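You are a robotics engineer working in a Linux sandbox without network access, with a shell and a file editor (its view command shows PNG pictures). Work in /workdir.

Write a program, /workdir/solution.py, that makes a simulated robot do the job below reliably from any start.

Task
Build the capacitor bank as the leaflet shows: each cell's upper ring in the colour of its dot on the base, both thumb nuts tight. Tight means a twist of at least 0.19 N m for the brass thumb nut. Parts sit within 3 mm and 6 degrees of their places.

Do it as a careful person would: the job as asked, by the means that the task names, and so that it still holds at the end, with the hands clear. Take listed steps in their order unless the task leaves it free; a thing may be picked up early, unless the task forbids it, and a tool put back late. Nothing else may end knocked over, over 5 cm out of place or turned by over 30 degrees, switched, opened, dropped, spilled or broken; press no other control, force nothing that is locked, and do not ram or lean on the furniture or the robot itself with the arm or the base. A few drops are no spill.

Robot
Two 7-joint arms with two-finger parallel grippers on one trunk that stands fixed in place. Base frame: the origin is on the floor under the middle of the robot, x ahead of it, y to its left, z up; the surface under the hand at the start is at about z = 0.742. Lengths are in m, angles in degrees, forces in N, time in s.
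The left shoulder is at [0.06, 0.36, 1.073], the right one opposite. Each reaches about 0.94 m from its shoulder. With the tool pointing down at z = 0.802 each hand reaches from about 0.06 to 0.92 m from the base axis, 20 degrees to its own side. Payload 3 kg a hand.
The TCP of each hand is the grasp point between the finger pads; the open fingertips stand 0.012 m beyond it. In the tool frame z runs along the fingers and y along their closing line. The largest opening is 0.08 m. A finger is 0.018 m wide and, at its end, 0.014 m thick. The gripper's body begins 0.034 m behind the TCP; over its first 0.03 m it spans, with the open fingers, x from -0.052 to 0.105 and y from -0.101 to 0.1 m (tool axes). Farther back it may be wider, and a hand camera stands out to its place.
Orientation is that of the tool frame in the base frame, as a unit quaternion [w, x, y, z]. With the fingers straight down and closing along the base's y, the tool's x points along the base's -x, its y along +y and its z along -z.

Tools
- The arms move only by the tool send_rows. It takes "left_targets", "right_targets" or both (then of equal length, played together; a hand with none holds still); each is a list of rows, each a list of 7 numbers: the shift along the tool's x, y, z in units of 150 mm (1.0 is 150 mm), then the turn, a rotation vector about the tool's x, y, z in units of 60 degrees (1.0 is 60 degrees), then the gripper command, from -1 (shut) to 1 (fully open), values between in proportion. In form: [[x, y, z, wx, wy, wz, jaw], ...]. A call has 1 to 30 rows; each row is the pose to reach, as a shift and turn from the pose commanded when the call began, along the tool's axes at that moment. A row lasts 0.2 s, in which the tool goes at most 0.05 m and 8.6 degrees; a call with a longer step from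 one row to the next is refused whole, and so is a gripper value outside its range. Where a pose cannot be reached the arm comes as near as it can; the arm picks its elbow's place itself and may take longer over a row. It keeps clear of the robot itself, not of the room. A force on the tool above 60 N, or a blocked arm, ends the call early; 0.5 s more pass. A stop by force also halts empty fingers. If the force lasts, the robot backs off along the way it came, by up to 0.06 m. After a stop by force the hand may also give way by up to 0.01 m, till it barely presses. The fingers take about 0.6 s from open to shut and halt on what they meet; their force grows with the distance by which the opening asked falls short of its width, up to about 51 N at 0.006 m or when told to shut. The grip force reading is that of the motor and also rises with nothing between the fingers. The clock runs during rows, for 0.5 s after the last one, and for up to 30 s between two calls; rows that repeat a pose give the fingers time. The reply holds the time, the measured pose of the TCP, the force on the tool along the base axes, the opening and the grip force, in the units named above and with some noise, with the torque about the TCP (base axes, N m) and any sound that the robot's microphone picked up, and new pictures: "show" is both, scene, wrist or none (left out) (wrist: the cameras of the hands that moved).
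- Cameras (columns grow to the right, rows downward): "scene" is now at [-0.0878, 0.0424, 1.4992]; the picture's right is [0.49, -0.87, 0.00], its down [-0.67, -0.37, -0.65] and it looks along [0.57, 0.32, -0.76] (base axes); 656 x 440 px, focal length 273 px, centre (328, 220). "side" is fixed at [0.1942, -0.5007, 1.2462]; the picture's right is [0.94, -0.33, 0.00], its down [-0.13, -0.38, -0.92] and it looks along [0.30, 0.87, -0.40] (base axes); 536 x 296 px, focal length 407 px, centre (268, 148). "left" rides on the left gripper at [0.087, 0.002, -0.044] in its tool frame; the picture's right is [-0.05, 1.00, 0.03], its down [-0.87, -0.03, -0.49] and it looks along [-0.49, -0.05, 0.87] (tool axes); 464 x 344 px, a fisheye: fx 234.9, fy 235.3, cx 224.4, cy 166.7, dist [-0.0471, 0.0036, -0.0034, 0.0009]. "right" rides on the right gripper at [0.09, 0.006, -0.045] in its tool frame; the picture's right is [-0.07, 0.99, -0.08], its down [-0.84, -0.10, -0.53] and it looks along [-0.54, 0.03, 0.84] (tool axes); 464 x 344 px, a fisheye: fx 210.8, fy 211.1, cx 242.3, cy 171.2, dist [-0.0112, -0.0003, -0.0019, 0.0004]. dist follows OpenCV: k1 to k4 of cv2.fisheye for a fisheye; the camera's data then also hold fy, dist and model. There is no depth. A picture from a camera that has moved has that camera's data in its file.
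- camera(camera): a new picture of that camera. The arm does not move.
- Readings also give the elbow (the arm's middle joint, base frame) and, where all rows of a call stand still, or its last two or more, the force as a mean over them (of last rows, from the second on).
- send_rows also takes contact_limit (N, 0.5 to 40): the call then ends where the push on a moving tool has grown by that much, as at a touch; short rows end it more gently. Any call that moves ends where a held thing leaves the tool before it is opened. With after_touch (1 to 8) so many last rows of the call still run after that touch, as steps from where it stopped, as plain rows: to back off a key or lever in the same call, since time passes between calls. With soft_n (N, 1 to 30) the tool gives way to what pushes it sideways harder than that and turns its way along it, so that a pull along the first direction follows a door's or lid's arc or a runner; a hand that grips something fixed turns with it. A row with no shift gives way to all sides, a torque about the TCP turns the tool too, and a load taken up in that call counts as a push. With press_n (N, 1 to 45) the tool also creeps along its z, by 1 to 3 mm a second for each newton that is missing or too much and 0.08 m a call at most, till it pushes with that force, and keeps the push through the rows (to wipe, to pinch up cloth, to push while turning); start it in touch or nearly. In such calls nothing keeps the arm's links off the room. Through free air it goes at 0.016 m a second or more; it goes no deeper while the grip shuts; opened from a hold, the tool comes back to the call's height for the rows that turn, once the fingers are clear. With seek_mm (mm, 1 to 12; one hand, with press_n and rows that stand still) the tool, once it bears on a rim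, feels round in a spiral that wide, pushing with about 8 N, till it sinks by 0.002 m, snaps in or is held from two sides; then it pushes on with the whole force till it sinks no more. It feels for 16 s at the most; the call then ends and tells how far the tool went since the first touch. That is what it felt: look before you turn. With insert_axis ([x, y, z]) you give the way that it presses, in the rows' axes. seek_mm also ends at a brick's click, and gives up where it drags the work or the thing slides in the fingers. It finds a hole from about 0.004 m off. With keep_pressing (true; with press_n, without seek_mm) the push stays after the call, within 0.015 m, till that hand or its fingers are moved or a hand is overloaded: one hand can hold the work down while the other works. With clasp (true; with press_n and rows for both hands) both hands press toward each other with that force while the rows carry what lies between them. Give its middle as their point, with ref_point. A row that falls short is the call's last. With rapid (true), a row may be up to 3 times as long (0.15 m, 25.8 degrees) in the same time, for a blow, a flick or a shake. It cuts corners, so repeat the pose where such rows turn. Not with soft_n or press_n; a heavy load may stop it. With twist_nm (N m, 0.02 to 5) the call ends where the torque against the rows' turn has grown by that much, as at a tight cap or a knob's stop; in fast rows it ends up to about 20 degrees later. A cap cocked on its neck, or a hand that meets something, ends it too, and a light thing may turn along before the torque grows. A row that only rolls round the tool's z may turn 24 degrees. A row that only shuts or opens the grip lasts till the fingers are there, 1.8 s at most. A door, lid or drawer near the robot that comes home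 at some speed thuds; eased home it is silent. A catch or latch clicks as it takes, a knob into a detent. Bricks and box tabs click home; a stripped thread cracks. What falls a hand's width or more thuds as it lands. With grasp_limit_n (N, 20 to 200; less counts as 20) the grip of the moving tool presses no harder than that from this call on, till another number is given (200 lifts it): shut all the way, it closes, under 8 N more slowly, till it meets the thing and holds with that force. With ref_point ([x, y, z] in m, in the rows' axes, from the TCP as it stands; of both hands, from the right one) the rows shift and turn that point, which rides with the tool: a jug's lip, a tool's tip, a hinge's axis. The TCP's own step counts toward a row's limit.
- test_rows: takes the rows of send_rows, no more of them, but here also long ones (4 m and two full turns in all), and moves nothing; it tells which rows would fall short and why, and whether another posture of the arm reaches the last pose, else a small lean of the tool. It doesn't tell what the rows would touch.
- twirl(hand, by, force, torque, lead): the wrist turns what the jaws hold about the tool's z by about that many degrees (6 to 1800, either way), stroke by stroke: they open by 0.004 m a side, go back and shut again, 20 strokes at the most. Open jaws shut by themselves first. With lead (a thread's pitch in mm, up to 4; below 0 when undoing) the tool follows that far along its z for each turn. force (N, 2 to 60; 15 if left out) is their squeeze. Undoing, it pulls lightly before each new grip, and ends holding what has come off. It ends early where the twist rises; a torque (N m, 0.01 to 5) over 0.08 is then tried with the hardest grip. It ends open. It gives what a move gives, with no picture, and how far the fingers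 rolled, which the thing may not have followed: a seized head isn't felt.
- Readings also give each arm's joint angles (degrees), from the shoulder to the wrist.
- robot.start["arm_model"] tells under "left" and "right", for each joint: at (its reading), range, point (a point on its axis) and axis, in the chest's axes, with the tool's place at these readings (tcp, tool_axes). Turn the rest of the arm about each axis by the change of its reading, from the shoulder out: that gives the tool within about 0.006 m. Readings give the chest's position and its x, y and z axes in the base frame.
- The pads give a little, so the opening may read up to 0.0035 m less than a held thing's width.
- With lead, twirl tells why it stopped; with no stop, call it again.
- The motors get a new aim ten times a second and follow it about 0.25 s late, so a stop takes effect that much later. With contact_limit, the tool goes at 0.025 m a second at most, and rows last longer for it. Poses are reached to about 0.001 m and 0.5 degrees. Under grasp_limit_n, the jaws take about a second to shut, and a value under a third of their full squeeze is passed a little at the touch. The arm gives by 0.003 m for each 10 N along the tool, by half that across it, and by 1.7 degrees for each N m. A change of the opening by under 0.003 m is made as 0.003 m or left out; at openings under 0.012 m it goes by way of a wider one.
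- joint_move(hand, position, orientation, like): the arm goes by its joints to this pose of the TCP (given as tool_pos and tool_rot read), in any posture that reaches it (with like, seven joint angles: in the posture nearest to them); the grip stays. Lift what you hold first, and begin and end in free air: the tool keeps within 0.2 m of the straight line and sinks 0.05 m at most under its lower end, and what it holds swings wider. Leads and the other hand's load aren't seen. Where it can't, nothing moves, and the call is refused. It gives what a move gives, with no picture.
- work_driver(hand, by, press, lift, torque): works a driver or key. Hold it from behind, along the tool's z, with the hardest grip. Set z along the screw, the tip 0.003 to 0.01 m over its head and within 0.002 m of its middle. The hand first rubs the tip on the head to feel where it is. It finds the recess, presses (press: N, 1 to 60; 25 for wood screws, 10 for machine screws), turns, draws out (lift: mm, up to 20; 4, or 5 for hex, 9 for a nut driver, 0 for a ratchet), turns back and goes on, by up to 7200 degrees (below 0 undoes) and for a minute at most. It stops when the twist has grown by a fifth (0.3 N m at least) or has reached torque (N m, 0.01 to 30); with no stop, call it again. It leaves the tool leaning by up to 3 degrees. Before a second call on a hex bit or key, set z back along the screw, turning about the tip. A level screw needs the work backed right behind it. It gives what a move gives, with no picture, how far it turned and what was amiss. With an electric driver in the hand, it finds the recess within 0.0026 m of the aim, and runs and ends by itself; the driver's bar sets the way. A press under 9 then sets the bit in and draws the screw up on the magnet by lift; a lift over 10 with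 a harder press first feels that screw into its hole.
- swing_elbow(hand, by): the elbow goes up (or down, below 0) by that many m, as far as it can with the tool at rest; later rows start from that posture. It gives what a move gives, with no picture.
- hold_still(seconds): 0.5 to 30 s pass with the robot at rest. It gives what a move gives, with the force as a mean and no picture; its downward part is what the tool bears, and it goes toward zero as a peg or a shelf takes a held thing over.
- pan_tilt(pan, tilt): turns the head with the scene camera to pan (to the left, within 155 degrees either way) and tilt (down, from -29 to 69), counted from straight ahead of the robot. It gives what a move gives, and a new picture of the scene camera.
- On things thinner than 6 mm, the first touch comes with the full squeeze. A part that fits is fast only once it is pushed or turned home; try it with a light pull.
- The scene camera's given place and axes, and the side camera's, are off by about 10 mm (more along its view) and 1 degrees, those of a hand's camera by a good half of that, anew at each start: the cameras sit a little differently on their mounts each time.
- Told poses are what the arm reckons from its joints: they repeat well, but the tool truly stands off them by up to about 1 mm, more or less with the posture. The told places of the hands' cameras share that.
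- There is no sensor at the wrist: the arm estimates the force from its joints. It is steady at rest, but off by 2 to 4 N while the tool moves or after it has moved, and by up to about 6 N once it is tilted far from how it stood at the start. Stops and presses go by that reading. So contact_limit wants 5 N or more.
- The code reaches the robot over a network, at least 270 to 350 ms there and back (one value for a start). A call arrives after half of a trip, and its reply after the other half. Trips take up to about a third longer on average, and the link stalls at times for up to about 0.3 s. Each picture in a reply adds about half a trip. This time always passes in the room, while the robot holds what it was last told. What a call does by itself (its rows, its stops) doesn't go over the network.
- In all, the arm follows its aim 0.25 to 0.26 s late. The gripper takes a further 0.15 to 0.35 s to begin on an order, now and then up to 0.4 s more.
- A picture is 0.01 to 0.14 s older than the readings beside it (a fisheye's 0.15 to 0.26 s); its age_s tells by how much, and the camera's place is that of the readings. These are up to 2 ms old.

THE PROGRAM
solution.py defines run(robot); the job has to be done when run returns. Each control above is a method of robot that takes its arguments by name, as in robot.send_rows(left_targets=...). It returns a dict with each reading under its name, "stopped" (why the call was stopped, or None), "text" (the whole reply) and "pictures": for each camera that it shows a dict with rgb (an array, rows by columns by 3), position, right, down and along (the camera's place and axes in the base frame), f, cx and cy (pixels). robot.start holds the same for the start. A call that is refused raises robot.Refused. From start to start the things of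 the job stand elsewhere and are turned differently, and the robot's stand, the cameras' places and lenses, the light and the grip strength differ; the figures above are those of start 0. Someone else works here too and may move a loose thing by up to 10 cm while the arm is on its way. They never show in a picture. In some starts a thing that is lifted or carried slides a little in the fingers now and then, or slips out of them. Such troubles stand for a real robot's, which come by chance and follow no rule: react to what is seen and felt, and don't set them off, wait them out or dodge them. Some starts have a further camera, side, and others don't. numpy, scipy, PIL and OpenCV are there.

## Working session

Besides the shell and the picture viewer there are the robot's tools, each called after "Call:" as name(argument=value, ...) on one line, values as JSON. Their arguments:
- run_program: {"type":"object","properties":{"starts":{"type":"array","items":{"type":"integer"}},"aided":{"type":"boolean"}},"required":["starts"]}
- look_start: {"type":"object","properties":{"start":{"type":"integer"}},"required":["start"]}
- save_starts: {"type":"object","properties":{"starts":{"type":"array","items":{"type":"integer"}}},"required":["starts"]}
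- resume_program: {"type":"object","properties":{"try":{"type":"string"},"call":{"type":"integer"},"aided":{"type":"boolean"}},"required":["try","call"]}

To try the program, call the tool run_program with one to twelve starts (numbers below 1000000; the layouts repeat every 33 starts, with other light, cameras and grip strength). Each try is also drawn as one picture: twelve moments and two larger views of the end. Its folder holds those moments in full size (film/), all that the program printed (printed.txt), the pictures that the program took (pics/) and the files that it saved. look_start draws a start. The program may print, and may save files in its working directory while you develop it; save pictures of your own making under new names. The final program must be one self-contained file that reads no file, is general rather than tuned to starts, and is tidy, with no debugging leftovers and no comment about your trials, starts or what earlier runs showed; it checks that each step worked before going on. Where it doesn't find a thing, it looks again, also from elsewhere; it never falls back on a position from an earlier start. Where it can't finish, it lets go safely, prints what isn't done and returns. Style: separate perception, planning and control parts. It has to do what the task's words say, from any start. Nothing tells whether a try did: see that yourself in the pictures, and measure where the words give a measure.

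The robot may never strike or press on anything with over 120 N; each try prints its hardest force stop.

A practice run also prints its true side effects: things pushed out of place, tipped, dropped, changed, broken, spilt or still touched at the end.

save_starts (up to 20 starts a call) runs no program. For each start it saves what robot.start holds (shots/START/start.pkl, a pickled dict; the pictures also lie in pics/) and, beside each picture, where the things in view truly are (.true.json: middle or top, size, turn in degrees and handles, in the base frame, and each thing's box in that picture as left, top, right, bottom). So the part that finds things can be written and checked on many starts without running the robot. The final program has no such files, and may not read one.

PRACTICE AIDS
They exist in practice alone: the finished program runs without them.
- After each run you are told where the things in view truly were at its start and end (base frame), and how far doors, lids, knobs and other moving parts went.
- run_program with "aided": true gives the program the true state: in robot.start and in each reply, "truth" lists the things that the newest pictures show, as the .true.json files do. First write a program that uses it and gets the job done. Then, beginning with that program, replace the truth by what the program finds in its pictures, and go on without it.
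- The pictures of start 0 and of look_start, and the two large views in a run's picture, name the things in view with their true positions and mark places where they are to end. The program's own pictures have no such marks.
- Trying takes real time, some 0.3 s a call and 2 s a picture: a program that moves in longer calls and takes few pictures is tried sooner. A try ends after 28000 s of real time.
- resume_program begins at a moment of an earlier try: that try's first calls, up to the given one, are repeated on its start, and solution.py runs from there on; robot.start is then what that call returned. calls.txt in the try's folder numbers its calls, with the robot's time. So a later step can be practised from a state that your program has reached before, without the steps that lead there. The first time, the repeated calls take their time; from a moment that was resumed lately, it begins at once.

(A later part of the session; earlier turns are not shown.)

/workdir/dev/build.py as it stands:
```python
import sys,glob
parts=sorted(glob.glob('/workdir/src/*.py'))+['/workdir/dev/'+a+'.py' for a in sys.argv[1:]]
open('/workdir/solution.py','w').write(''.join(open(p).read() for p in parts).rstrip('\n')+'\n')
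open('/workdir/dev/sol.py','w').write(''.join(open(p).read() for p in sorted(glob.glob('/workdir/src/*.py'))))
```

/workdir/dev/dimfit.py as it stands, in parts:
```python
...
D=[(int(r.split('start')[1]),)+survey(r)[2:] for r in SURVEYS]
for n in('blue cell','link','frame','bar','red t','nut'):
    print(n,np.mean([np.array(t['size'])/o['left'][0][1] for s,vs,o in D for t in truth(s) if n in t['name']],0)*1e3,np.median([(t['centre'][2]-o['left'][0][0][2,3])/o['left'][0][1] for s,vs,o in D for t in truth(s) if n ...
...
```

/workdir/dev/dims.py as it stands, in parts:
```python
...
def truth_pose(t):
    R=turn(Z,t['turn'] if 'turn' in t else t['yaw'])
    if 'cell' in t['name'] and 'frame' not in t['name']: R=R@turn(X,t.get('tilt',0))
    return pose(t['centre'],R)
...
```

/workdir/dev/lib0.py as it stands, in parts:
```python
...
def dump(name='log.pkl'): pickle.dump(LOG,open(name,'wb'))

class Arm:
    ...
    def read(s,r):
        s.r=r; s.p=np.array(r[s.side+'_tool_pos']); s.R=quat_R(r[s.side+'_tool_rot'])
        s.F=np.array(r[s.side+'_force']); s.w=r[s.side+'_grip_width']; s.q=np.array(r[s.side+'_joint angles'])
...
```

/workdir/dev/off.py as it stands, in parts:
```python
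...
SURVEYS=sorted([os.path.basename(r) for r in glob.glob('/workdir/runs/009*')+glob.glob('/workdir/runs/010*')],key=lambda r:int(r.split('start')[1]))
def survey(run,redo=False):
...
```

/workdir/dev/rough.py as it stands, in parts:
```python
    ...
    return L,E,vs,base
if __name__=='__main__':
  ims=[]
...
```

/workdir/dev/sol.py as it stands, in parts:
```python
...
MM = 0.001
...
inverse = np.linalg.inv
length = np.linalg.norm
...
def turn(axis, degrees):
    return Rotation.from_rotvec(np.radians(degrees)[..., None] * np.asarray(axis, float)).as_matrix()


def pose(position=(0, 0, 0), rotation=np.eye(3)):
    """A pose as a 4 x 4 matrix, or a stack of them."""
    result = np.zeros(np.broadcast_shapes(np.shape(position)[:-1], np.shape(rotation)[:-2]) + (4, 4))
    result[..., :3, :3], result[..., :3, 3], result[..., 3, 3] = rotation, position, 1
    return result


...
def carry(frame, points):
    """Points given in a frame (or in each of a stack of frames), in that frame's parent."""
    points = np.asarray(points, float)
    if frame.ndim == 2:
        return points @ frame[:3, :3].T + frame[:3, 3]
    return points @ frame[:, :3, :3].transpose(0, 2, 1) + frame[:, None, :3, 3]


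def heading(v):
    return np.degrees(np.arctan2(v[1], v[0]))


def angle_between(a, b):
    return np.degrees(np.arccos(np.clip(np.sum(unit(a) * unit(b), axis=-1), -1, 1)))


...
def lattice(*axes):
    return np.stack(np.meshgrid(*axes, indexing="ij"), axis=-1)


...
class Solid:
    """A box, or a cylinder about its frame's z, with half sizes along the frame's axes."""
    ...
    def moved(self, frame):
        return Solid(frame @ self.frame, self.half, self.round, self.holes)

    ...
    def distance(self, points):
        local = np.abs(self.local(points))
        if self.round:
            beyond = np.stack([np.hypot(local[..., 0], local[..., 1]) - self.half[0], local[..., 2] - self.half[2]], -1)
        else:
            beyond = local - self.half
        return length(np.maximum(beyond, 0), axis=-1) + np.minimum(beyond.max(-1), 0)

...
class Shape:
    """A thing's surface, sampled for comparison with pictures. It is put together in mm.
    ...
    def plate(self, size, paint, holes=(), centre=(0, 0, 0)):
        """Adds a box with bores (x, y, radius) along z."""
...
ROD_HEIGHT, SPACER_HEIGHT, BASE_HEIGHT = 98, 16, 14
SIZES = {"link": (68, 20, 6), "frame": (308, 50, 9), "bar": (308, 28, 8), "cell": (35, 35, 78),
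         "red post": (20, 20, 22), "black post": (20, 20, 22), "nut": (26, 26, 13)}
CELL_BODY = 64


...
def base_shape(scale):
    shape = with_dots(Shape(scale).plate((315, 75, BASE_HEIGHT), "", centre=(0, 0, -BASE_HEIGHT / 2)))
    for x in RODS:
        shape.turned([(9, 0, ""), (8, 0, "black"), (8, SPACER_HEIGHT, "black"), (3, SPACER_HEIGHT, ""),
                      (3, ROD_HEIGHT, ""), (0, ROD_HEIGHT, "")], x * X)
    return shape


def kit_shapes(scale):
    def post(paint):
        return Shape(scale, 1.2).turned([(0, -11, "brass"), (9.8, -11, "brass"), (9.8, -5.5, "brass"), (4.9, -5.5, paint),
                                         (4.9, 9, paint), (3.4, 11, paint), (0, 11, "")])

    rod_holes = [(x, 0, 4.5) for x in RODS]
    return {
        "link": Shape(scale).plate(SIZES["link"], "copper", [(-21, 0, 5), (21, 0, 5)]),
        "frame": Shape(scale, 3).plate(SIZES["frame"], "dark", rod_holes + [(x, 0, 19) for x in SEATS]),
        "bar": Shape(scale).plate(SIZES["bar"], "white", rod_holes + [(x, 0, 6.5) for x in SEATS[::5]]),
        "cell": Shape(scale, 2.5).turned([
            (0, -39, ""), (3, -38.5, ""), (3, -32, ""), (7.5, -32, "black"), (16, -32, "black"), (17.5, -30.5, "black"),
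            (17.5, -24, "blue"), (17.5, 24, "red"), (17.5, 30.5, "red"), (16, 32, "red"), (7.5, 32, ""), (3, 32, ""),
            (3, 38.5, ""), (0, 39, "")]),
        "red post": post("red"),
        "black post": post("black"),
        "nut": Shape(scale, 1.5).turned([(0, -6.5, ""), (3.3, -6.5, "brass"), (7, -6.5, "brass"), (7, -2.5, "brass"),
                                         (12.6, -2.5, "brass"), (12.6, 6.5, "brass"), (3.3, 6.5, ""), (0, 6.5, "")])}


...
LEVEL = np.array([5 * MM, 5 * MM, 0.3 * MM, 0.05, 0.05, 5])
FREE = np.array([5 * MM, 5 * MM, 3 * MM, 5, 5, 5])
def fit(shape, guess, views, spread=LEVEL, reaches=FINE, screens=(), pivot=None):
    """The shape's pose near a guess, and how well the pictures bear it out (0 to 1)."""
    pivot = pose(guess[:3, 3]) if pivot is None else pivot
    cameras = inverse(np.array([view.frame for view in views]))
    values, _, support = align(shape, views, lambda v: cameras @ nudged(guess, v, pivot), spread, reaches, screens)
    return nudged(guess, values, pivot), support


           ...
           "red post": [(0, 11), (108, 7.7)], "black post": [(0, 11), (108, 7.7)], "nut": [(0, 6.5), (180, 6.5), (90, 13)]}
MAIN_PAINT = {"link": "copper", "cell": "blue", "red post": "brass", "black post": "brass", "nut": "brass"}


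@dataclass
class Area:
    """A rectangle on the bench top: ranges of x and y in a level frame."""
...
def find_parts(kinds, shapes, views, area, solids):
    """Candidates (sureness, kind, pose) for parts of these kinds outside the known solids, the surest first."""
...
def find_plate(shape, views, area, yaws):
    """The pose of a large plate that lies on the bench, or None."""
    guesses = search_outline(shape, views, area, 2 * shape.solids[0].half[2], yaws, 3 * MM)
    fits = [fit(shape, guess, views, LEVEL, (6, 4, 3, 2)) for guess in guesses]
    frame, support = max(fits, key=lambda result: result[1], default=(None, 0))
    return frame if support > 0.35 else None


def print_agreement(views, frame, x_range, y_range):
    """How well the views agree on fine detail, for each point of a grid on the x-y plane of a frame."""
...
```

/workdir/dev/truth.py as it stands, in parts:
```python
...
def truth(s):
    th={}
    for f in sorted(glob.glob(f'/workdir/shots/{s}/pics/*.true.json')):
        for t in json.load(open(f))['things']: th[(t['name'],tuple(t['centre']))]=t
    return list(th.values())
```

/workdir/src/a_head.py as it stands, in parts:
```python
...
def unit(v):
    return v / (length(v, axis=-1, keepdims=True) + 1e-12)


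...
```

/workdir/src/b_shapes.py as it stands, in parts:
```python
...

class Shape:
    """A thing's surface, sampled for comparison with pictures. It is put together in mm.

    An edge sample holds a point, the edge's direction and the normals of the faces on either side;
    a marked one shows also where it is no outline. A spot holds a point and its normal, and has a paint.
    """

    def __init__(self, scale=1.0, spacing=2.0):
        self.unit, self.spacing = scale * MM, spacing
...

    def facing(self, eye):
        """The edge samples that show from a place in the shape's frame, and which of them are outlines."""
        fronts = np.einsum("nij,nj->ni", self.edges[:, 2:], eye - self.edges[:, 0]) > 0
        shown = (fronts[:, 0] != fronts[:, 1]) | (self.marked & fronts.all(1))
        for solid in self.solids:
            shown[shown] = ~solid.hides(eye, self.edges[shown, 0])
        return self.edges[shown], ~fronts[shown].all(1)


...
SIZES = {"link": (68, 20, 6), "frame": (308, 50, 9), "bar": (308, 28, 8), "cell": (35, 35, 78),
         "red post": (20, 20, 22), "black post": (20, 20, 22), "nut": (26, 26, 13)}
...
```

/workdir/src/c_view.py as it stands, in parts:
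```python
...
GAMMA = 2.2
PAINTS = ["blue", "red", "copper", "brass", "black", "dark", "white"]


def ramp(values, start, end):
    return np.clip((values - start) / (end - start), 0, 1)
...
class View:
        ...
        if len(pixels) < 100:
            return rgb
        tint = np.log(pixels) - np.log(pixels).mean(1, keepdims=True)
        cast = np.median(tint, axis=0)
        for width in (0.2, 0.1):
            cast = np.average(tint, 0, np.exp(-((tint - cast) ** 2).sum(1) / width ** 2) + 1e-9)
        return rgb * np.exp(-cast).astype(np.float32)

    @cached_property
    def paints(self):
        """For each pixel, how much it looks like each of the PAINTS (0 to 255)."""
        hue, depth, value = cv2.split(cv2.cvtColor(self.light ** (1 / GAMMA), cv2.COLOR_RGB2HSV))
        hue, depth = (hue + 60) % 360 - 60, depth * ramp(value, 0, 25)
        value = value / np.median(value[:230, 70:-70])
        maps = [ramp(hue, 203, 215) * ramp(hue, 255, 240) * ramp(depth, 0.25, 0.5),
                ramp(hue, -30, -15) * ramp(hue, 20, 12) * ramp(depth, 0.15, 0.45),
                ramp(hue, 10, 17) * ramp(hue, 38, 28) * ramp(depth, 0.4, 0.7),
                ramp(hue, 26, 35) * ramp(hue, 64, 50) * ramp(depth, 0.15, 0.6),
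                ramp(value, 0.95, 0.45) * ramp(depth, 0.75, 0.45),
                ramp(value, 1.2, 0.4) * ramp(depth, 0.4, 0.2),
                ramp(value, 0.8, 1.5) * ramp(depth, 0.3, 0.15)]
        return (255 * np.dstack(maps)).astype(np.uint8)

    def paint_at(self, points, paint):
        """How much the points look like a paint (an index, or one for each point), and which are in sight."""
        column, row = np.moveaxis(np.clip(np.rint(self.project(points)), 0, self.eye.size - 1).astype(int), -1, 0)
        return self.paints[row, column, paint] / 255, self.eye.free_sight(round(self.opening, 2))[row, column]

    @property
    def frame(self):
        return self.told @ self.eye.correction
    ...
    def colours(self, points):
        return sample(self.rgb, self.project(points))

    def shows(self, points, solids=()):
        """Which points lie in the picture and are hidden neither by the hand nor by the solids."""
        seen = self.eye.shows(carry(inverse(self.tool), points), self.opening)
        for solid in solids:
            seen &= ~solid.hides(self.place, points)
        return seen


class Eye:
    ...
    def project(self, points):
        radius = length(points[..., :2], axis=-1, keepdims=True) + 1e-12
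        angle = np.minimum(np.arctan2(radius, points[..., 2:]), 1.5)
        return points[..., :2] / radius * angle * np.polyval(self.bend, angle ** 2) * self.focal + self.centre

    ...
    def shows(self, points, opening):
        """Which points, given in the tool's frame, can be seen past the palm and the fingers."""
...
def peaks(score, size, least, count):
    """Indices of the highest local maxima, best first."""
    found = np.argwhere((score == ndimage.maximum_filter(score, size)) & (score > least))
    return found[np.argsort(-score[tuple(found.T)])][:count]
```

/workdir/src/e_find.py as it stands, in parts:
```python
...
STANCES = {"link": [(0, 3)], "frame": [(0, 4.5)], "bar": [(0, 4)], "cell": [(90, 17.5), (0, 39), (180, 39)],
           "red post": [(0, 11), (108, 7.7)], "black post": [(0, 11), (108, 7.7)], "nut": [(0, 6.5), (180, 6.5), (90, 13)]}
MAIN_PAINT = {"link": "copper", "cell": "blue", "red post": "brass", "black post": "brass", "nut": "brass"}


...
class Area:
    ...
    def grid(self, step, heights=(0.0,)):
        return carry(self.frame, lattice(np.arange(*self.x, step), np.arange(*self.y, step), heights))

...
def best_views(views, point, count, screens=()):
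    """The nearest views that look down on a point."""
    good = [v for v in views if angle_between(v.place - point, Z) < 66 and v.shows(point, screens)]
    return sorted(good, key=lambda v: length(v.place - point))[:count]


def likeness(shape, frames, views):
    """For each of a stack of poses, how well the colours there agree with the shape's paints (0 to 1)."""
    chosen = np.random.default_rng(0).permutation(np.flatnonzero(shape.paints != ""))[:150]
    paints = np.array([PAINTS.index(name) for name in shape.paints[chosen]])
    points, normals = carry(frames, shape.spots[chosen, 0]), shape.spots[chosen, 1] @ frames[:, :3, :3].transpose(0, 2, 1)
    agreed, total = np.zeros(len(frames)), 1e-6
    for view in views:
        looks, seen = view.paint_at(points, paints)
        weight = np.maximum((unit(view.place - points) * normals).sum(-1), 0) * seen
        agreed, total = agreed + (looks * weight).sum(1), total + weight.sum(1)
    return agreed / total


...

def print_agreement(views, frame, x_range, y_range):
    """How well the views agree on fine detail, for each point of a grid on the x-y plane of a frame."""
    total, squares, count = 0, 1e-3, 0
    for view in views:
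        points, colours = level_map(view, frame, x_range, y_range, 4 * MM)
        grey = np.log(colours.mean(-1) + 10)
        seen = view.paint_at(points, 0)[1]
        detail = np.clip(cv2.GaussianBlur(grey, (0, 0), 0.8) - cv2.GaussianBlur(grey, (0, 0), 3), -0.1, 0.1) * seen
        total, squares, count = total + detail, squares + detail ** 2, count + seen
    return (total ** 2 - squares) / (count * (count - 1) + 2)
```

View /workdir/v/m.png

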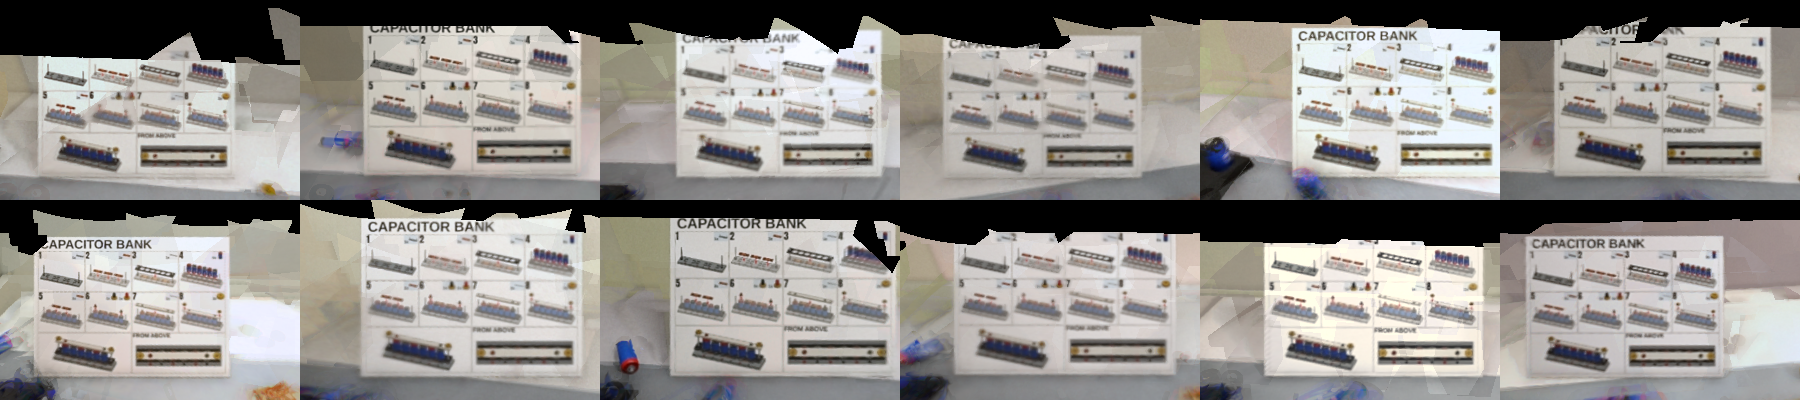

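```bash
cd /workdir && cat >> src/e_find.py <<'EOF'
def find_leaflet(views, mat):
    """The leaflet on its stand behind the mat, as a solid, or None: the plane in which the views agree on its print."""
    def plane(values):
        return mat @ pose(values[0] * Y, turn(Z, values[1]) @ turn(X, LEAFLET_LEAN))

    def agreement(values):
        return print_agreement(views, plane(values), (-0.26, 0.24), (0.02, 0.24)).mean()

    best = max(lattice(np.arange(0.08, 0.3, 0.012), np.arange(-20, 21, 5)).reshape(-1, 2), key=agreement)
    for share in (0.5, 0.3, 0.15):
        best = max(best + share * lattice([-0.012, 0, 0.012], [-5, 0, 5]).reshape(-1, 2), key=agreement)
    columns = print_agreement(views, plane(best), (-0.4, 0.4), (0.05, 0.26)).mean(1)
    printed, _ = ndimage.label(ndimage.binary_closing(columns > 0.3 * np.percentile(columns, 80), np.ones(9)))
    span = -0.4 + 4 * MM * np.flatnonzero(printed == np.argmax(np.bincount(printed, printed > 0)))
    half_width = np.ptp(span) / 2 + 8 * MM
    if not 0.12 < half_width < 0.3:
        return None
    return Solid(plane(best) @ pose([span.mean(), 0.72 * half_width, -0.08]), (half_width, 0.72 * half_width, 0.08))


# ======================================================================================
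# Perception: what is known of the bench
# ======================================================================================

@dataclass(eq=False)
class Part:
    kind: str
    frame: np.ndarray
    built_in: bool = False


class Scene:
    """The base, the fixtures round it, and the parts where they were last seen."""

    def __init__(self, base, scale):
        self.base, self.scale, self.unit = base, scale, scale * MM
        self.shapes, self.base_shape = kit_shapes(scale), base_shape(scale)
        self.mat = base @ pose(-BASE_HEIGHT * self.unit * Z)
        self.bench = self.mat[2, 3]
        self.area = Area(self.mat, (-0.55, 0.55), (-0.35, 0.3))
        self.parts = []
        self.fixtures = {"bench": self.block((-1, -0.35, -0.05), (1.5, 1, 0)),
                         "wall": self.block((-1, -1, -1), (-0.3, 1, 2)),
                         "tray": self.block((-0.4, -0.2, 0), (-0.17, 0.2, 0.09)),
                         "instruments": self.block((0.38, -0.05, 0), (1.5, 1, 0.15)),
                         "leaflet": Solid(self.mat @ pose(0.06 * Y, turn(X, LEAFLET_LEAN)) @ pose(-0.2 * Z), (0.35, 0.38, 0.2))}

    def block(self, low, high):
        return Solid(self.mat @ pose(np.add(low, high) / 2), np.subtract(high, low) / 2)

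    def around(self, point, reach):
        x, y, _ = carry(inverse(self.mat), point)
        return Area(self.mat, (x - reach, x + reach), (y - reach, y + reach))

    def solids_of(self, part):
        return [solid.moved(part.frame) for solid in self.shapes[part.kind].solids]

    def solids(self, without=None):
        return (list(self.fixtures.values()) + [solid.moved(self.base) for solid in self.base_shape.solids]
                + [solid for part in self.parts if part is not without for solid in self.solids_of(part)])

    def missing(self):
        return [kind for kind, count in COUNTS.items() if sum(part.kind == kind for part in self.parts) < count]

    def find_fixtures(self, views):
        """Replaces the first wary guesses of the fixtures by what the views show. Tells whether all were found."""
        mat = find_plate(mat_shape(), views, self.area, np.arange(-30, 30, 0.5))
        if mat is None:
            return False
        self.mat = pose([*mat[:2, 3], self.bench], turn(Z, heading(mat[:3, 0])))
        self.area = Area(self.mat, (-0.45, 0.52), (-0.23, 0.42))
        self.fixtures.update({name: self.block(*corners) for name, corners in FURNITURE.items()})
        shape = tray_shape(self.scale)
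        tray, leaflet = find_plate(shape, views, self.area, np.arange(0, 180, 2)), find_leaflet(views, self.mat)
        if tray is None or leaflet is None:
            return False
        self.fixtures.update(tray=shape.solids[0].moved(tray), leaflet=leaflet)
        return True

    def add_board(self):
        """The links' board lies under their row."""
        links = np.array([part.frame[:3, 3] for part in self.parts if part.kind == "link"])
        links = links[links[:, 2] > self.bench + 8 * MM]
        if len(links) > 1:
            along = np.linalg.svd(links - links.mean(0))[2][0]
            middle = links.mean(0) - (3 * self.unit + 0.01) * Z
            self.fixtures["board"] = Solid(pose(middle, turn(Z, heading(along))), (0.135, 0.02, 0.01))
            self.fixtures["board's foot"] = Solid(pose(middle - 7 * MM * Z, turn(Z, heading(along))), (0.14, 0.05, 0.01))

    def find_missing(self, views, area, kinds):
        """Adds the parts of these kinds that are not known yet and show in the area. Returns them."""
        added = []
        for group in (["frame", "bar"], ["cell"], ["link"], ["nut", "red post", "black post"]):
            group = [kind for kind in group if kind in kinds and kind in self.missing()]
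            for sureness, kind, frame in find_parts(group, self.shapes, views, area, self.solids()):
                if sureness > SURE and kind in self.missing() and self.has_room(Part(kind, frame)):
                    added.append(Part(kind, frame))
                    self.parts.append(added[-1])
        return added

    def has_room(self, part):
        """Whether a part could be there without sharing its place with another."""
        for other in self.parts:
            if other is not part and (other.kind == part.kind or other.kind not in ("frame", "bar")):
                inside = carry(part.frame, 0.6 * self.shapes[part.kind].spots[:, 0])
                if np.mean(np.min([solid.distance(inside) for solid in self.solids_of(other)], 0) < 0) > 0.15:
                    return False
        return True


EOF
python3 - <<'EOF'
p='/workdir/src/b_shapes.py'; s=open(p).read()
s=s.replace('''CELL_BODY = 64
''','''COUNTS = {"link": 5, "frame": 1, "bar": 1, "cell": 6, "red post": 1, "black post": 1, "nut": 2}
CELL_BODY = 64

# The workplace is built round its grey mat: corners (m) of what is fixed, from the mat's middle.
FURNITURE = {"bench": ((-1, -0.212, -0.05), (1.5, 1, 0)),
             "wall": ((-1, -1.5, -1), (-0.432, 1, 2)),
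             "back wall": ((-1, 0.48, -1), (2, 1, 2)),
             "instruments": ((0.475, 0.045, 0), (1.5, 0.2, 0.1)),
             "fuse holder": ((0.445, 0.085, 0), (0.48, 0.135, 0.05)),
             "wiring chart": ((0.55, 0.2, 0), (1.5, 1, 0.35))}
LEAFLET_LEAN = 60
''').replace('''def kit_shapes(''','''def mat_shape():
    return Shape(spacing=12).plate((770, 380, 0.1), "")


def tray_shape(scale):
    return Shape(scale, 4).plate((207, 133, 22), "black", [(x, y, 19.5) for x in (-72, 0, 72) for y in (-35, 35)])


def kit_shapes(''')
open(p,'w').write(s)
p='/workdir/src/e_find.py'; s=open(p).read()
s=s.replace('''"nut": "brass"}
''','''"nut": "brass"}
SURE = 0.25
''')
open(p,'w').write(s)
EOF
python3 dev/build.py
cat > dev/tfind.py <<'EOF'
import sys,os,time; sys.path.insert(0,'/workdir/dev')
from dims import *
import sol
KIND={'blue cell':'cell','copper link':'link','cell frame':'frame','clamp bar':'bar','red terminal post':'red post','black terminal post':'black post','brass thumb nut':'nut'}
fp=sol.find_parts; ALL=[]
def spy(*a): r=fp(*a); ALL.extend(r); return r
sol.find_parts=spy
def report(S,s):
    T=truth(s); out=[]
    for p in S.parts:
        t=min([t for t in T if KIND[t['name']]==p.kind],key=lambda t:length(t['centre']-p.frame[:3,3])); d=(p.frame[:3,3]-t['centre'])*1e3; tp=truth_pose(t)
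        ang=angle_between(tp[:3,2],p.frame[:3,2]); a=angle_between(tp[:3,0],p.frame[:3,0])
        if p.kind in('link','frame','bar'): ang=max(ang,min(a,180-a))
        su=[c[0] for c in ALL if c[2] is p.frame][0]
        out.append('%s %.2f'%(p.kind[:2],su)+(' !%s %.0f'%(d.round(),ang) if (length(d)>2.5 and not(p.kind=='nut' and length(d)>30 and abs(d[2])<2)) or ang>3 else ''))
    rest=[c for c in ALL if S.has_room(Part(c[1],c[2]))]; rest.sort(key=lambda c:-c[0])
    print('   ',', '.join(out),'| miss',S.missing(),'| rest',[(round(float(c[0]),2),c[1]) for c in rest[:2]])
if __name__=='__main__':
  for r in SURVEYS[int(sys.argv[1])::int(sys.argv[2])]:
    s=int(r.split('start')[1]); _,_,vs,o=survey(r); S=Scene(*o['left'][0]); sv=vs[9:13]+vs[21:]; t=time.time(); ALL.clear()
    ok=S.find_fixtures(sv); t1=time.time(); S.find_missing(sv,S.area,list(COUNTS)); S.add_board()
    print(r,ok,'%.3f %.1f %.1f'%(2*S.fixtures['leaflet'].half[0],t1-t,time.time()-t1)); report(S,s)
    pickle.dump(S,open(f'/workdir/runs/{r}/scene.pkl','wb'))
EOF
export OMP_NUM_THREADS=1 OPENBLAS_NUM_THREADS=1; python3 dev/tfind.py 0 2 > /tmp/a.txt 2>&1 & python3 dev/tfind.py 1 2; wait; cat /tmp/a.txt
```

```text
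010_start3 True 0.460 3.1 51.3
    ba 0.98, fr 0.66 ![-1. -0.  1.] 4, ce 0.67, ce 0.67, ce 0.66, ce 0.65, ce 0.65, ce 0.63, li 0.65, li 0.63, li 0.61, li 0.58, li 0.55, nu 0.69, bl 0.61, nu 0.37 ![-67. -94.  -3.] 74 | miss ['red post'] | rest [(0.27, 'nut'), (0.24, 'nut')]
009_start7 True 0.420 3.4 56.8
    ba 0.98, fr 0.61 ![-1. -1.  0.] 3, ce 0.71, ce 0.71, ce 0.60, ce 0.57, ce 0.57, ce 0.48, li 0.65, li 0.63, li 0.62, li 0.61, li 0.56, nu 0.72 | miss ['red post', 'black post', 'nut'] | rest [(0.19, 'cell'), (0.17, 'nut')]
010_start13 True 0.468 3.5 62.1
    ba 0.96, fr 0.65 ![-0. -2.  1.] 4, ce 0.70, ce 0.63, ce 0.63, ce 0.60, ce 0.59, ce 0.58, li 0.73, li 0.71, li 0.70, li 0.66, li 0.65, nu 0.77, nu 0.66 | miss ['red post', 'black post'] | rest [(0.43, 'nut'), (0.38, 'nut')]
010_start21 True 0.464 3.6 52.5
    ba 0.97 ![ 0. -0. -1.] 3, fr 0.68, ce 0.64, ce 0.61, ce 0.60, ce 0.59, ce 0.56, ce 0.54, li 0.67, li 0.61, li 0.55, li 0.54, nu 0.57, nu 0.47, bl 0.45 | miss ['link', 'red post'] | rest [(0.33, 'nut'), (0.32, 'black post')]
010_start26 True 0.452 3.5 60.5
    ba 0.85, fr 0.56 ![ 1. -1.  1.] 3, ce 0.63, ce 0.56, ce 0.53, ce 0.51, ce 0.49, ce 0.48, li 0.63, li 0.61, li 0.60, li 0.49, nu 0.61, nu 0.46 | miss ['link', 'red post', 'black post'] | rest [(0.32, 'nut'), (0.24, 'black post')]
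010_start30 True 0.404 2.6 49.1
    ba 0.95, fr 0.71, ce 0.82, ce 0.70, ce 0.67, ce 0.66, ce 0.63, ce 0.59, li 0.77, li 0.66, li 0.55, li 0.30 ![-4.  9.  3.] 0, nu 0.80, nu 0.62, bl 0.61 | miss ['link', 'red post'] | rest [(0.28, 'nut'), (0.26, 'black post')]
009_start0 True 0.416 2.5 56.3
    ba 0.97, fr 0.66, ce 0.77 ![ 1. -3.  1.] 1, ce 0.68, ce 0.68, ce 0.65 ![ 1. -2.  1.] 0, ce 0.64 ![ 1. -2.  1.] 1, ce 0.57, li 0.64 ![-1. -1.  2.] 0, li 0.57, li 0.55, li 0.53, li 0.27 ![-43. -76. -13.] 26, nu 0.71, nu 0.68, bl 0.29 ![172. -31.  13.] 0 | miss ['red post'] | rest [(0.26, 'link'), (0.22, 'nut')]
010_start6 True 0.436 3.3 48.9
    ba 0.92, fr 0.58, ce 0.68, ce 0.58, ce 0.50, ce 0.49, ce 0.43, ce 0.40, li 0.66, li 0.62, li 0.47, li 0.47, nu 0.68, nu 0.50, bl 0.48 | miss ['link', 'red post'] | rest [(0.25, 'nut'), (0.23, 'black post')]
010_start11 True 0.436 3.5 69.1
    ba 0.84, fr 0.72, ce 0.67 ![0. 0. 0.] 180, ce 0.62, ce 0.61, ce 0.60, ce 0.59, ce 0.58, li 0.70, li 0.66, li 0.56, li 0.54, li 0.50, nu 0.86, re 0.60, nu 0.59, bl 0.44 | miss [] | rest [(0.35, 'nut'), (0.35, 'black post')]
010_start17 True 0.404 3.7 57.4
    ba 0.93, fr 0.76, ce 0.68, ce 0.68, ce 0.64, ce 0.62, ce 0.61, ce 0.49, li 0.75, li 0.73, li 0.69, nu 0.72, nu 0.62 | miss ['link', 'red post', 'black post'] | rest [(0.27, 'nut'), (0.25, 'nut')]
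009_start24 True 0.476 2.6 44.1
    ba 0.99, fr 0.71 ![-0. -0. -0.] 3, ce 0.72 ![-1. -0.  0.] 180, ce 0.70, ce 0.63 ![-1.  0.  1.] 177, ce 0.62, ce 0.61, ce 0.54, li 0.70, li 0.68, li 0.66, li 0.63, li 0.53, nu 0.81, re 0.74, nu 0.73, bl 0.62 | miss [] | rest [(0.29, 'nut'), (0.29, 'black post')]
009_start28 True 0.468 2.6 42.2
    ba 0.88, fr 0.71 ![ 1. -0.  2.] 4, ce 0.72, ce 0.66, ce 0.65, ce 0.63, ce 0.61, ce 0.55 ![ 3.  1. -4.] 0, li 0.80, li 0.74, li 0.68, li 0.64, li 0.40 ![-83.  39.  -6.] 8, nu 0.64, re 0.61, bl 0.61, nu 0.43 | miss [] | rest [(0.38, 'link'), (0.37, 'black post')]
```

```bash
cd /workdir && python3 - <<'EOF'
p='/workdir/src/e_find.py'; s=open(p).read()
a=s.index('def likeness'); b=s.index('def print_agreement')
s=s[:a]+'''def likeness(shape, frames, views, screens=()):
    """For each of a stack of poses, how well the colours there agree with each of the shape's paints (0 to 1)."""
    spots, paints = shape.painted_spots
    points, normals = carry(frames, spots[:, 0]), spots[:, 1] @ frames[:, :3, :3].transpose(0, 2, 1)
    groups, agreed, total = np.equal.outer(paints, np.unique(paints)).astype(float), 0, 1e-6
    for view in views:
        looks, seen = view.paint_at(points, paints)
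        weight = np.maximum((unit(view.place - points) * normals).sum(-1), 0) * (view.shows(points, screens) if screens else seen)
        agreed, total = agreed + (looks * weight) @ groups, total + weight @ groups
    return np.average(np.sqrt(agreed / total), -1, np.minimum(total, 8)) ** 2 if views else np.zeros(len(frames))


def colour_seeds(views, area, paint, solids, count):
    """Places in space that have this paint in the views that show them, the clearest first."""
    points = area.grid(5 * MM, np.array([6, 13, 20, 28, 37, 47, 58, 70, 84, 98, 112]) * MM)
    total, weights, witnesses = 0, 2.0, 0
    for view in views:
        looks, seen = view.paint_at(points, PAINTS.index(paint))
        weight = seen / ((points - view.place) ** 2).sum(-1)
        total, weights, witnesses = total + looks * weight, weights + weight, witnesses + seen
    score = total / weights * (witnesses > 1)
    likely = score > 0.1
    score[likely] *= np.min([solid.distance(points[likely]) for solid in solids], axis=0) > 3 * MM
    return points[tuple(peaks(ndimage.gaussian_filter(score, (1.4, 1.4, 0.6)), (7, 7, 9), 0.2, count).T)]


def search_colours(shape, seed, tilt, lowest, views):
    """The pose near a seed, at this tilt and with its middle not under the lowest, whose colours agree best."""
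    rng, reach = np.random.default_rng(1), length(shape.spots[:, 0], axis=1).max()
    spread = np.array([0.25 * reach, 0.25 * reach, 0.2 * reach, 25])
    trials = np.c_[seed + rng.normal(size=(250, 3)) * spread[:3], rng.uniform(0, 360, 250)]
    for _ in range(6):
        trials[:, 2] = np.maximum(trials[:, 2], lowest)
        frames = pose(trials[:, :3], turn(Z, trials[:, 3]) @ turn(X, tilt))
        scores = likeness(shape, frames, views)
        best, spread = np.argsort(-scores)[:8], spread * 0.65
        trials = np.repeat(trials[best], 8, axis=0) + rng.normal(size=(64, 4)) * spread
    return scores[best[0]], frames[best[0]]


def guess_by_colour(kind, shape, views, area, solids):
    guesses = []
    for seed in colour_seeds(views, area, MAIN_PAINT[kind], solids, 14):
        near = best_views(views, seed, 4, solids)
        found = [search_colours(shape, seed, tilt, area.frame[2, 3] + height * shape.unit, near) for tilt, height in STANCES[kind]]
        guesses += [guess for score, guess in found if score > max(0.2, 0.6 * max(other for other, _ in found))]
    return guesses


def guess_by_outline(shape, paint, views, area, ground, yaws, count, step=2 * MM):
    """Level poses, standing so high over the bench, in which the edges and the paint of a flat top show best."""
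    rim, face = shape.top
    points = area.grid(step, [ground + face[0, 2] - shape.spots[:, 0, 2].min()])[:, :, 0]
    edges, painted, weights = 0, 0, 2.0
    for view in views:
        colours, (looks, seen) = np.log(view.colours(points) + 10), view.paint_at(points, PAINTS.index(paint))
        slope = cv2.Sobel(colours, -1, 0, 1) + 1j * cv2.Sobel(colours, -1, 1, 0)
        weight = seen / ((points - view.place) ** 2).sum(-1)
        edges = edges + weight * (slope ** 2).sum(-1) / ((abs(slope) ** 2).sum(-1) + 0.6)
        painted, weights = painted + weight * looks, weights + weight
    size = [fft.next_fast_len(n + 40) for n in edges.shape]
    edges, painted = (fft.fft2((image / weights).astype(np.complex64), size) for image in (edges, painted))

    def mean_under(spectrum, offsets, values):
        stencil = np.zeros_like(spectrum)
        np.add.at(stencil, tuple((np.rint(offsets[:, :2] / step).astype(int) % size).T), values)
        return fft.ifft2(spectrum * fft.fft2(stencil).conj()).real[:len(points), :points.shape[1]] / len(offsets)

    rotations = turn(Z, yaws)
    scores = [mean_under(edges, rim[:, 0] @ rotation.T, -(rim[:, 1] @ rotation.T @ [1, 1j, 0]) ** 2)
              * np.sqrt(abs(mean_under(painted, face @ rotation.T, 1)) + 0.03) for rotation in rotations]
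    best = np.argmax(scores, 0)
    return [pose(points[i, j] - face[0, 2] * Z, area.frame[:3, :3] @ rotations[best[i, j]])
            for i, j in peaks(np.max(scores, 0), 7, 0.06, count)]


def settled(kind, shape, frame, bench):
    """The pose set exactly into its stance, and onto the bench, where it is nearly so."""
    axis = frame[:3, 2]
    for tilt, height in STANCES[kind]:
        if abs(angle_between(axis, Z) - tilt) < (1.5 if kind in ("frame", "bar") else 5):
            frame = pose(frame[:3, 3], turn(unit(np.cross(Z, axis)), tilt - angle_between(axis, Z)) @ frame[:3, :3])
            if frame[2, 3] < bench + (height + 2.5) * shape.unit:
                frame[2, 3] = bench + height * shape.unit
    return frame


def sureness_of(shape, frame, support, views, screens):
    screens = list(screens) + [solid.moved(frame) for solid in shape.solids]
    return support ** 2 * np.sqrt(likeness(shape, frame[None], views, screens)[0])


def judge(kind, shape, guess, views, screens, bench):
    """Refines a guess in several views. Returns how sure it is that the part is there, and its pose."""
    frame, _ = fit(shape, guess, views, LEVEL * [1, 1, 8, 1, 1, 1], (6, 4, 3, 2) if kind == "cell" else (3, 2), screens)
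    frame, support = fit(shape, settled(kind, shape, frame, bench), views, LEVEL, (2, 2), screens)
    if 0.4 < support < 0.8:
        tilted, more = fit(shape, frame, views, FREE, (4, 3, 3, 2, 2), screens)
        if more > support + 0.1:
            frame, support = tilted, more - 0.05
    return sureness_of(shape, frame, support, views, screens), settled(kind, shape, frame, bench)


def near_solids(solids, point, reach):
    return [solid for solid in solids if solid.distance(point) < reach]


def find_parts(kind, shape, views, area, solids, thorough):
    """Candidates (sureness, pose) for parts of a kind; unless thorough, only as such parts are laid out."""
    guesses, found = [], []
    if kind != "cell":
        yaws = {"frame": np.arange(-90, 90, 1.5), "bar": np.arange(-90, 90, 1.5), "link": np.arange(-90, 90, 6)}.get(kind, [0])
        for ground in GROUNDS if thorough else GROUNDS[:2 if kind == "link" else 1]:
            guesses += guess_by_outline(shape, MAIN_PAINT[kind], views, area, ground, yaws, 4 + COUNTS[kind])
    if kind == "cell" or (thorough and kind not in ("frame", "bar")):
        guesses += guess_by_colour(kind, shape, views, area, solids)
    for guess in guesses:
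        screens = near_solids(solids, guess[:3, 3], 0.1 + max(SIZES[kind]) * MM / 2)
        near = best_views(views, guess[:3, 3], 5, screens)
        if len(near) > 1 and likeness(shape, guess[None], near)[0] > 0.15:
            found.append(judge(kind, shape, guess, near, screens, area.frame[2, 3]))
    return found


def find_plate(shape, views, area, yaws):
    """The pose of a large dark plate that lies on the bench, or None."""
    guesses = guess_by_outline(shape, "dark", views, area, 0, yaws, 4, 3 * MM)
    fits = [fit(shape, guess, views, LEVEL, (6, 4, 3, 2)) for guess in guesses]
    frame, support = max(fits, key=lambda result: result[1], default=(None, 0))
    return frame if support > 0.35 else None


'''+s[b:]
s=s.replace('''MAIN_PAINT = {"link": "copper", "cell": "blue", "red post": "brass", "black post": "brass", "nut": "brass"}
''','''MAIN_PAINT = {"link": "copper", "frame": "dark", "bar": "white", "cell": "blue",
              "red post": "brass", "black post": "brass", "nut": "brass"}
GROUNDS = np.array([0, 14.5, 7, 22]) * MM  # the bench, the base or the board's rails, a flat part, the tray
''')
s=s.replace('''    def find_missing(self, views, area, kinds):''','''    def find_missing(self, views, area, kinds, thorough=False):''').replace('''            group = [kind for kind in group if kind in kinds and kind in self.missing()]
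            for sureness, kind, frame in find_parts(group, self.shapes, views, area, self.solids()):
                if sureness > SURE and kind in self.missing() and self.has_room(Part(kind, frame)):
                    added.append(Part(kind, frame))
                    self.parts.append(added[-1])
''','''            found = [(sureness, Part(kind, frame)) for kind in group if kind in kinds and kind in self.missing()
                     for sureness, frame in find_parts(kind, self.shapes[kind], views, area, self.solids(), thorough)]
            for sureness, part in sorted(found, key=lambda candidate: -candidate[0]):
                if sureness > SURE and part.kind in self.missing() and self.has_room(part):
                    added.append(part)
                    self.parts.append(part)
''')
open(p,'w').write(s)
p='/workdir/src/b_shapes.py'; s=open(p).read()
s=s.replace('''    def facing(self, eye):''','''    @cached_property
    def painted_spots(self):
        """Some spots of each paint, and the index of that paint."""
        order = np.random.default_rng(0).permutation(len(self.spots))
        chosen = [(i, k) for k, paint in enumerate(PAINTS) for i in order[self.paints[order] == paint][:60]]
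        return self.spots[[i for i, _ in chosen]], np.array([k for _, k in chosen])

    @cached_property
    def top(self):
        """The edge samples and the spots' points of the widest face that looks up."""
        face = self.spots[self.spots[:, 1, 2] > 0.99, 0]
        height = face[np.argmax(length(face[:, :2], axis=1)), 2]
        return self.edges[abs(self.edges[:, 0, 2] - height) < 1e-6], face[abs(face[:, 2] - height) < 1e-6]

    def facing(self, eye):''').replace('''class Shape:''','''PAINTS = ["blue", "red", "copper", "brass", "black", "dark", "white"]


class Shape:''')
open(p,'w').write(s)
p='/workdir/src/c_view.py'; s=open(p).read()
s=s.replace('''PAINTS = ["blue", "red", "copper", "brass", "black", "dark", "white"]
''','').replace('''        radius = length(points[..., :2], axis=-1, keepdims=True) + 1e-12
        angle = np.minimum(np.arctan2(radius, points[..., 2:]), 1.5)
        return points[..., :2] / radius * angle * np.polyval(self.bend, angle ** 2) * self.focal + self.centre''','''        radius = np.sqrt(points[..., :1] ** 2 + points[..., 1:2] ** 2) + 1e-12
        angle = np.minimum(np.arctan2(radius, points[..., 2:]), 1.5)
        return points[..., :2] * (angle * np.polyval(self.bend, angle ** 2) / radius) * self.focal + self.centre''')
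open(p,'w').write(s)
p='/workdir/dev/tfind.py'; s=open(p).read()
s=s.replace("ALL.extend(r)","ALL.extend((x,a[0],f) for x,f in r)")
open(p,'w').write(s)
EOF
python3 dev/build.py; export OMP_NUM_THREADS=1 OPENBLAS_NUM_THREADS=1; python3 dev/tfind.py 0 2 > /tmp/a.txt 2>&1 & python3 dev/tfind.py 1 2; wait; cat /tmp/a.txt
```

```text
010_start3 True 0.460 2.4 7.7
    ba 0.98, fr 0.64, ce 0.68, ce 0.67, ce 0.62, ce 0.61, ce 0.60, ce 0.59, li 0.66, li 0.64, li 0.62, li 0.58, li 0.55, nu 0.69, bl 0.62, re 0.61, nu 0.44 | miss [] | rest [(0.33, 'link'), (0.27, 'link')]
009_start7 True 0.420 2.5 9.2
    ba 0.98, fr 0.60, ce 0.71, ce 0.67, ce 0.56, ce 0.55, ce 0.48, ce 0.41, li 0.66, li 0.63, li 0.62, li 0.60, li 0.58, nu 0.72, nu 0.50, bl 0.43, re 0.37 | miss [] | rest [(0.3, 'link'), (0.29, 'link')]
010_start13 True 0.468 3.1 9.5
    ba 0.97, fr 0.66, ce 0.66, ce 0.64, ce 0.64, ce 0.56, ce 0.53, ce 0.52, li 0.74, li 0.71, li 0.69, li 0.66, li 0.65, nu 0.78, nu 0.65, re 0.57, bl 0.39 | miss [] | rest [(0.49, 'link'), (0.44, 'link')]
010_start21 True 0.464 2.9 9.6
    ba 0.97, fr 0.68, ce 0.64, ce 0.59, ce 0.58, ce 0.55, ce 0.53, ce 0.52, li 0.69, li 0.62, li 0.55, li 0.55, li 0.50, nu 0.56, re 0.50, nu 0.46, bl 0.45 | miss [] | rest [(0.36, 'link'), (0.32, 'link')]
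010_start26 True 0.452 2.8 9.8
    ba 0.84, fr 0.54, ce 0.62, ce 0.57, ce 0.51, ce 0.45, ce 0.43, ce 0.43, li 0.61, li 0.61, li 0.59, li 0.52, li 0.49 ![ 3.  0. -5.] 0, nu 0.60, nu 0.45, bl 0.38, re 0.38 | miss [] | rest [(0.48, 'link'), (0.35, 'link')]
010_start30 True 0.404 2.8 10.1
    ba 0.96, fr 0.72, ce 0.81, ce 0.68, ce 0.67, ce 0.59, ce 0.54, ce 0.51, li 0.77, li 0.66, li 0.54, li 0.46, li 0.37, nu 0.80, re 0.65, nu 0.63, bl 0.63 | miss [] | rest [(0.29, 'nut'), (0.25, 'link')]
009_start0 True 0.416 2.0 7.2
    ba 0.98, fr 0.67, ce 0.76 ![ 1. -3.  1.] 1, ce 0.73, ce 0.67 ![ 1. -2.  1.] 1, ce 0.60, ce 0.58 ![ 1. -2.  1.] 0, ce 0.51, li 0.67 ![-1. -1.  2.] 0, li 0.56, li 0.55, li 0.52, li 0.41 ![-0. -1.  2.] 0, nu 0.73, nu 0.68, bl 0.55, re 0.55 | miss [] | rest [(0.38, 'link'), (0.34, 'link')]
010_start6 True 0.436 2.5 8.9
    ba 0.92, fr 0.59, ce 0.67, ce 0.58, ce 0.52, ce 0.48, ce 0.39, ce 0.36, li 0.67, li 0.62, li 0.47, li 0.46, li 0.38, nu 0.69, nu 0.48, bl 0.47, re 0.36 | miss [] | rest [(0.24, 'link'), (0.21, 'link')]
010_start11 True 0.436 3.0 10.1
    ba 0.84, fr 0.73, ce 0.65 ![0. 0. 0.] 180, ce 0.63, ce 0.62, ce 0.60, ce 0.57, ce 0.55, li 0.70, li 0.66, li 0.54, li 0.52, li 0.52, nu 0.86, re 0.61, nu 0.58, bl 0.41 | miss [] | rest [(0.53, 'nut'), (0.42, 'nut')]
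010_start17 True 0.404 2.9 9.8
    ba 0.94, fr 0.76, ce 0.67, ce 0.65, ce 0.61, ce 0.59, ce 0.59, ce 0.48, li 0.74, li 0.73, li 0.69, li 0.58, li 0.49, nu 0.72, nu 0.63, re 0.63, bl 0.50 | miss [] | rest [(0.3, 'link'), (0.29, 'link')]
009_start24 True 0.476 2.2 8.1
    ba 0.99, fr 0.71, ce 0.72 ![-1. -0.  0.] 180, ce 0.66, ce 0.64 ![-1.  0.  1.] 177, ce 0.54, ce 0.53, ce 0.33 ![-1. -1.  1.] 180, li 0.73, li 0.70, li 0.66, li 0.62, li 0.52, nu 0.81, re 0.75, nu 0.72, bl 0.63 | miss [] | rest [(0.45, 'link'), (0.44, 'link')]
009_start28 True 0.468 2.8 8.9
    ba 0.89, fr 0.70, ce 0.73, ce 0.67, ce 0.64, ce 0.61, ce 0.56, ce 0.51 ![ 3.  1. -4.] 0, li 0.79, li 0.74, li 0.66, li 0.63, li 0.59, re 0.64, nu 0.63, bl 0.59, nu 0.42 | miss [] | rest [(0.41, 'link'), (0.4, 'link')]
```

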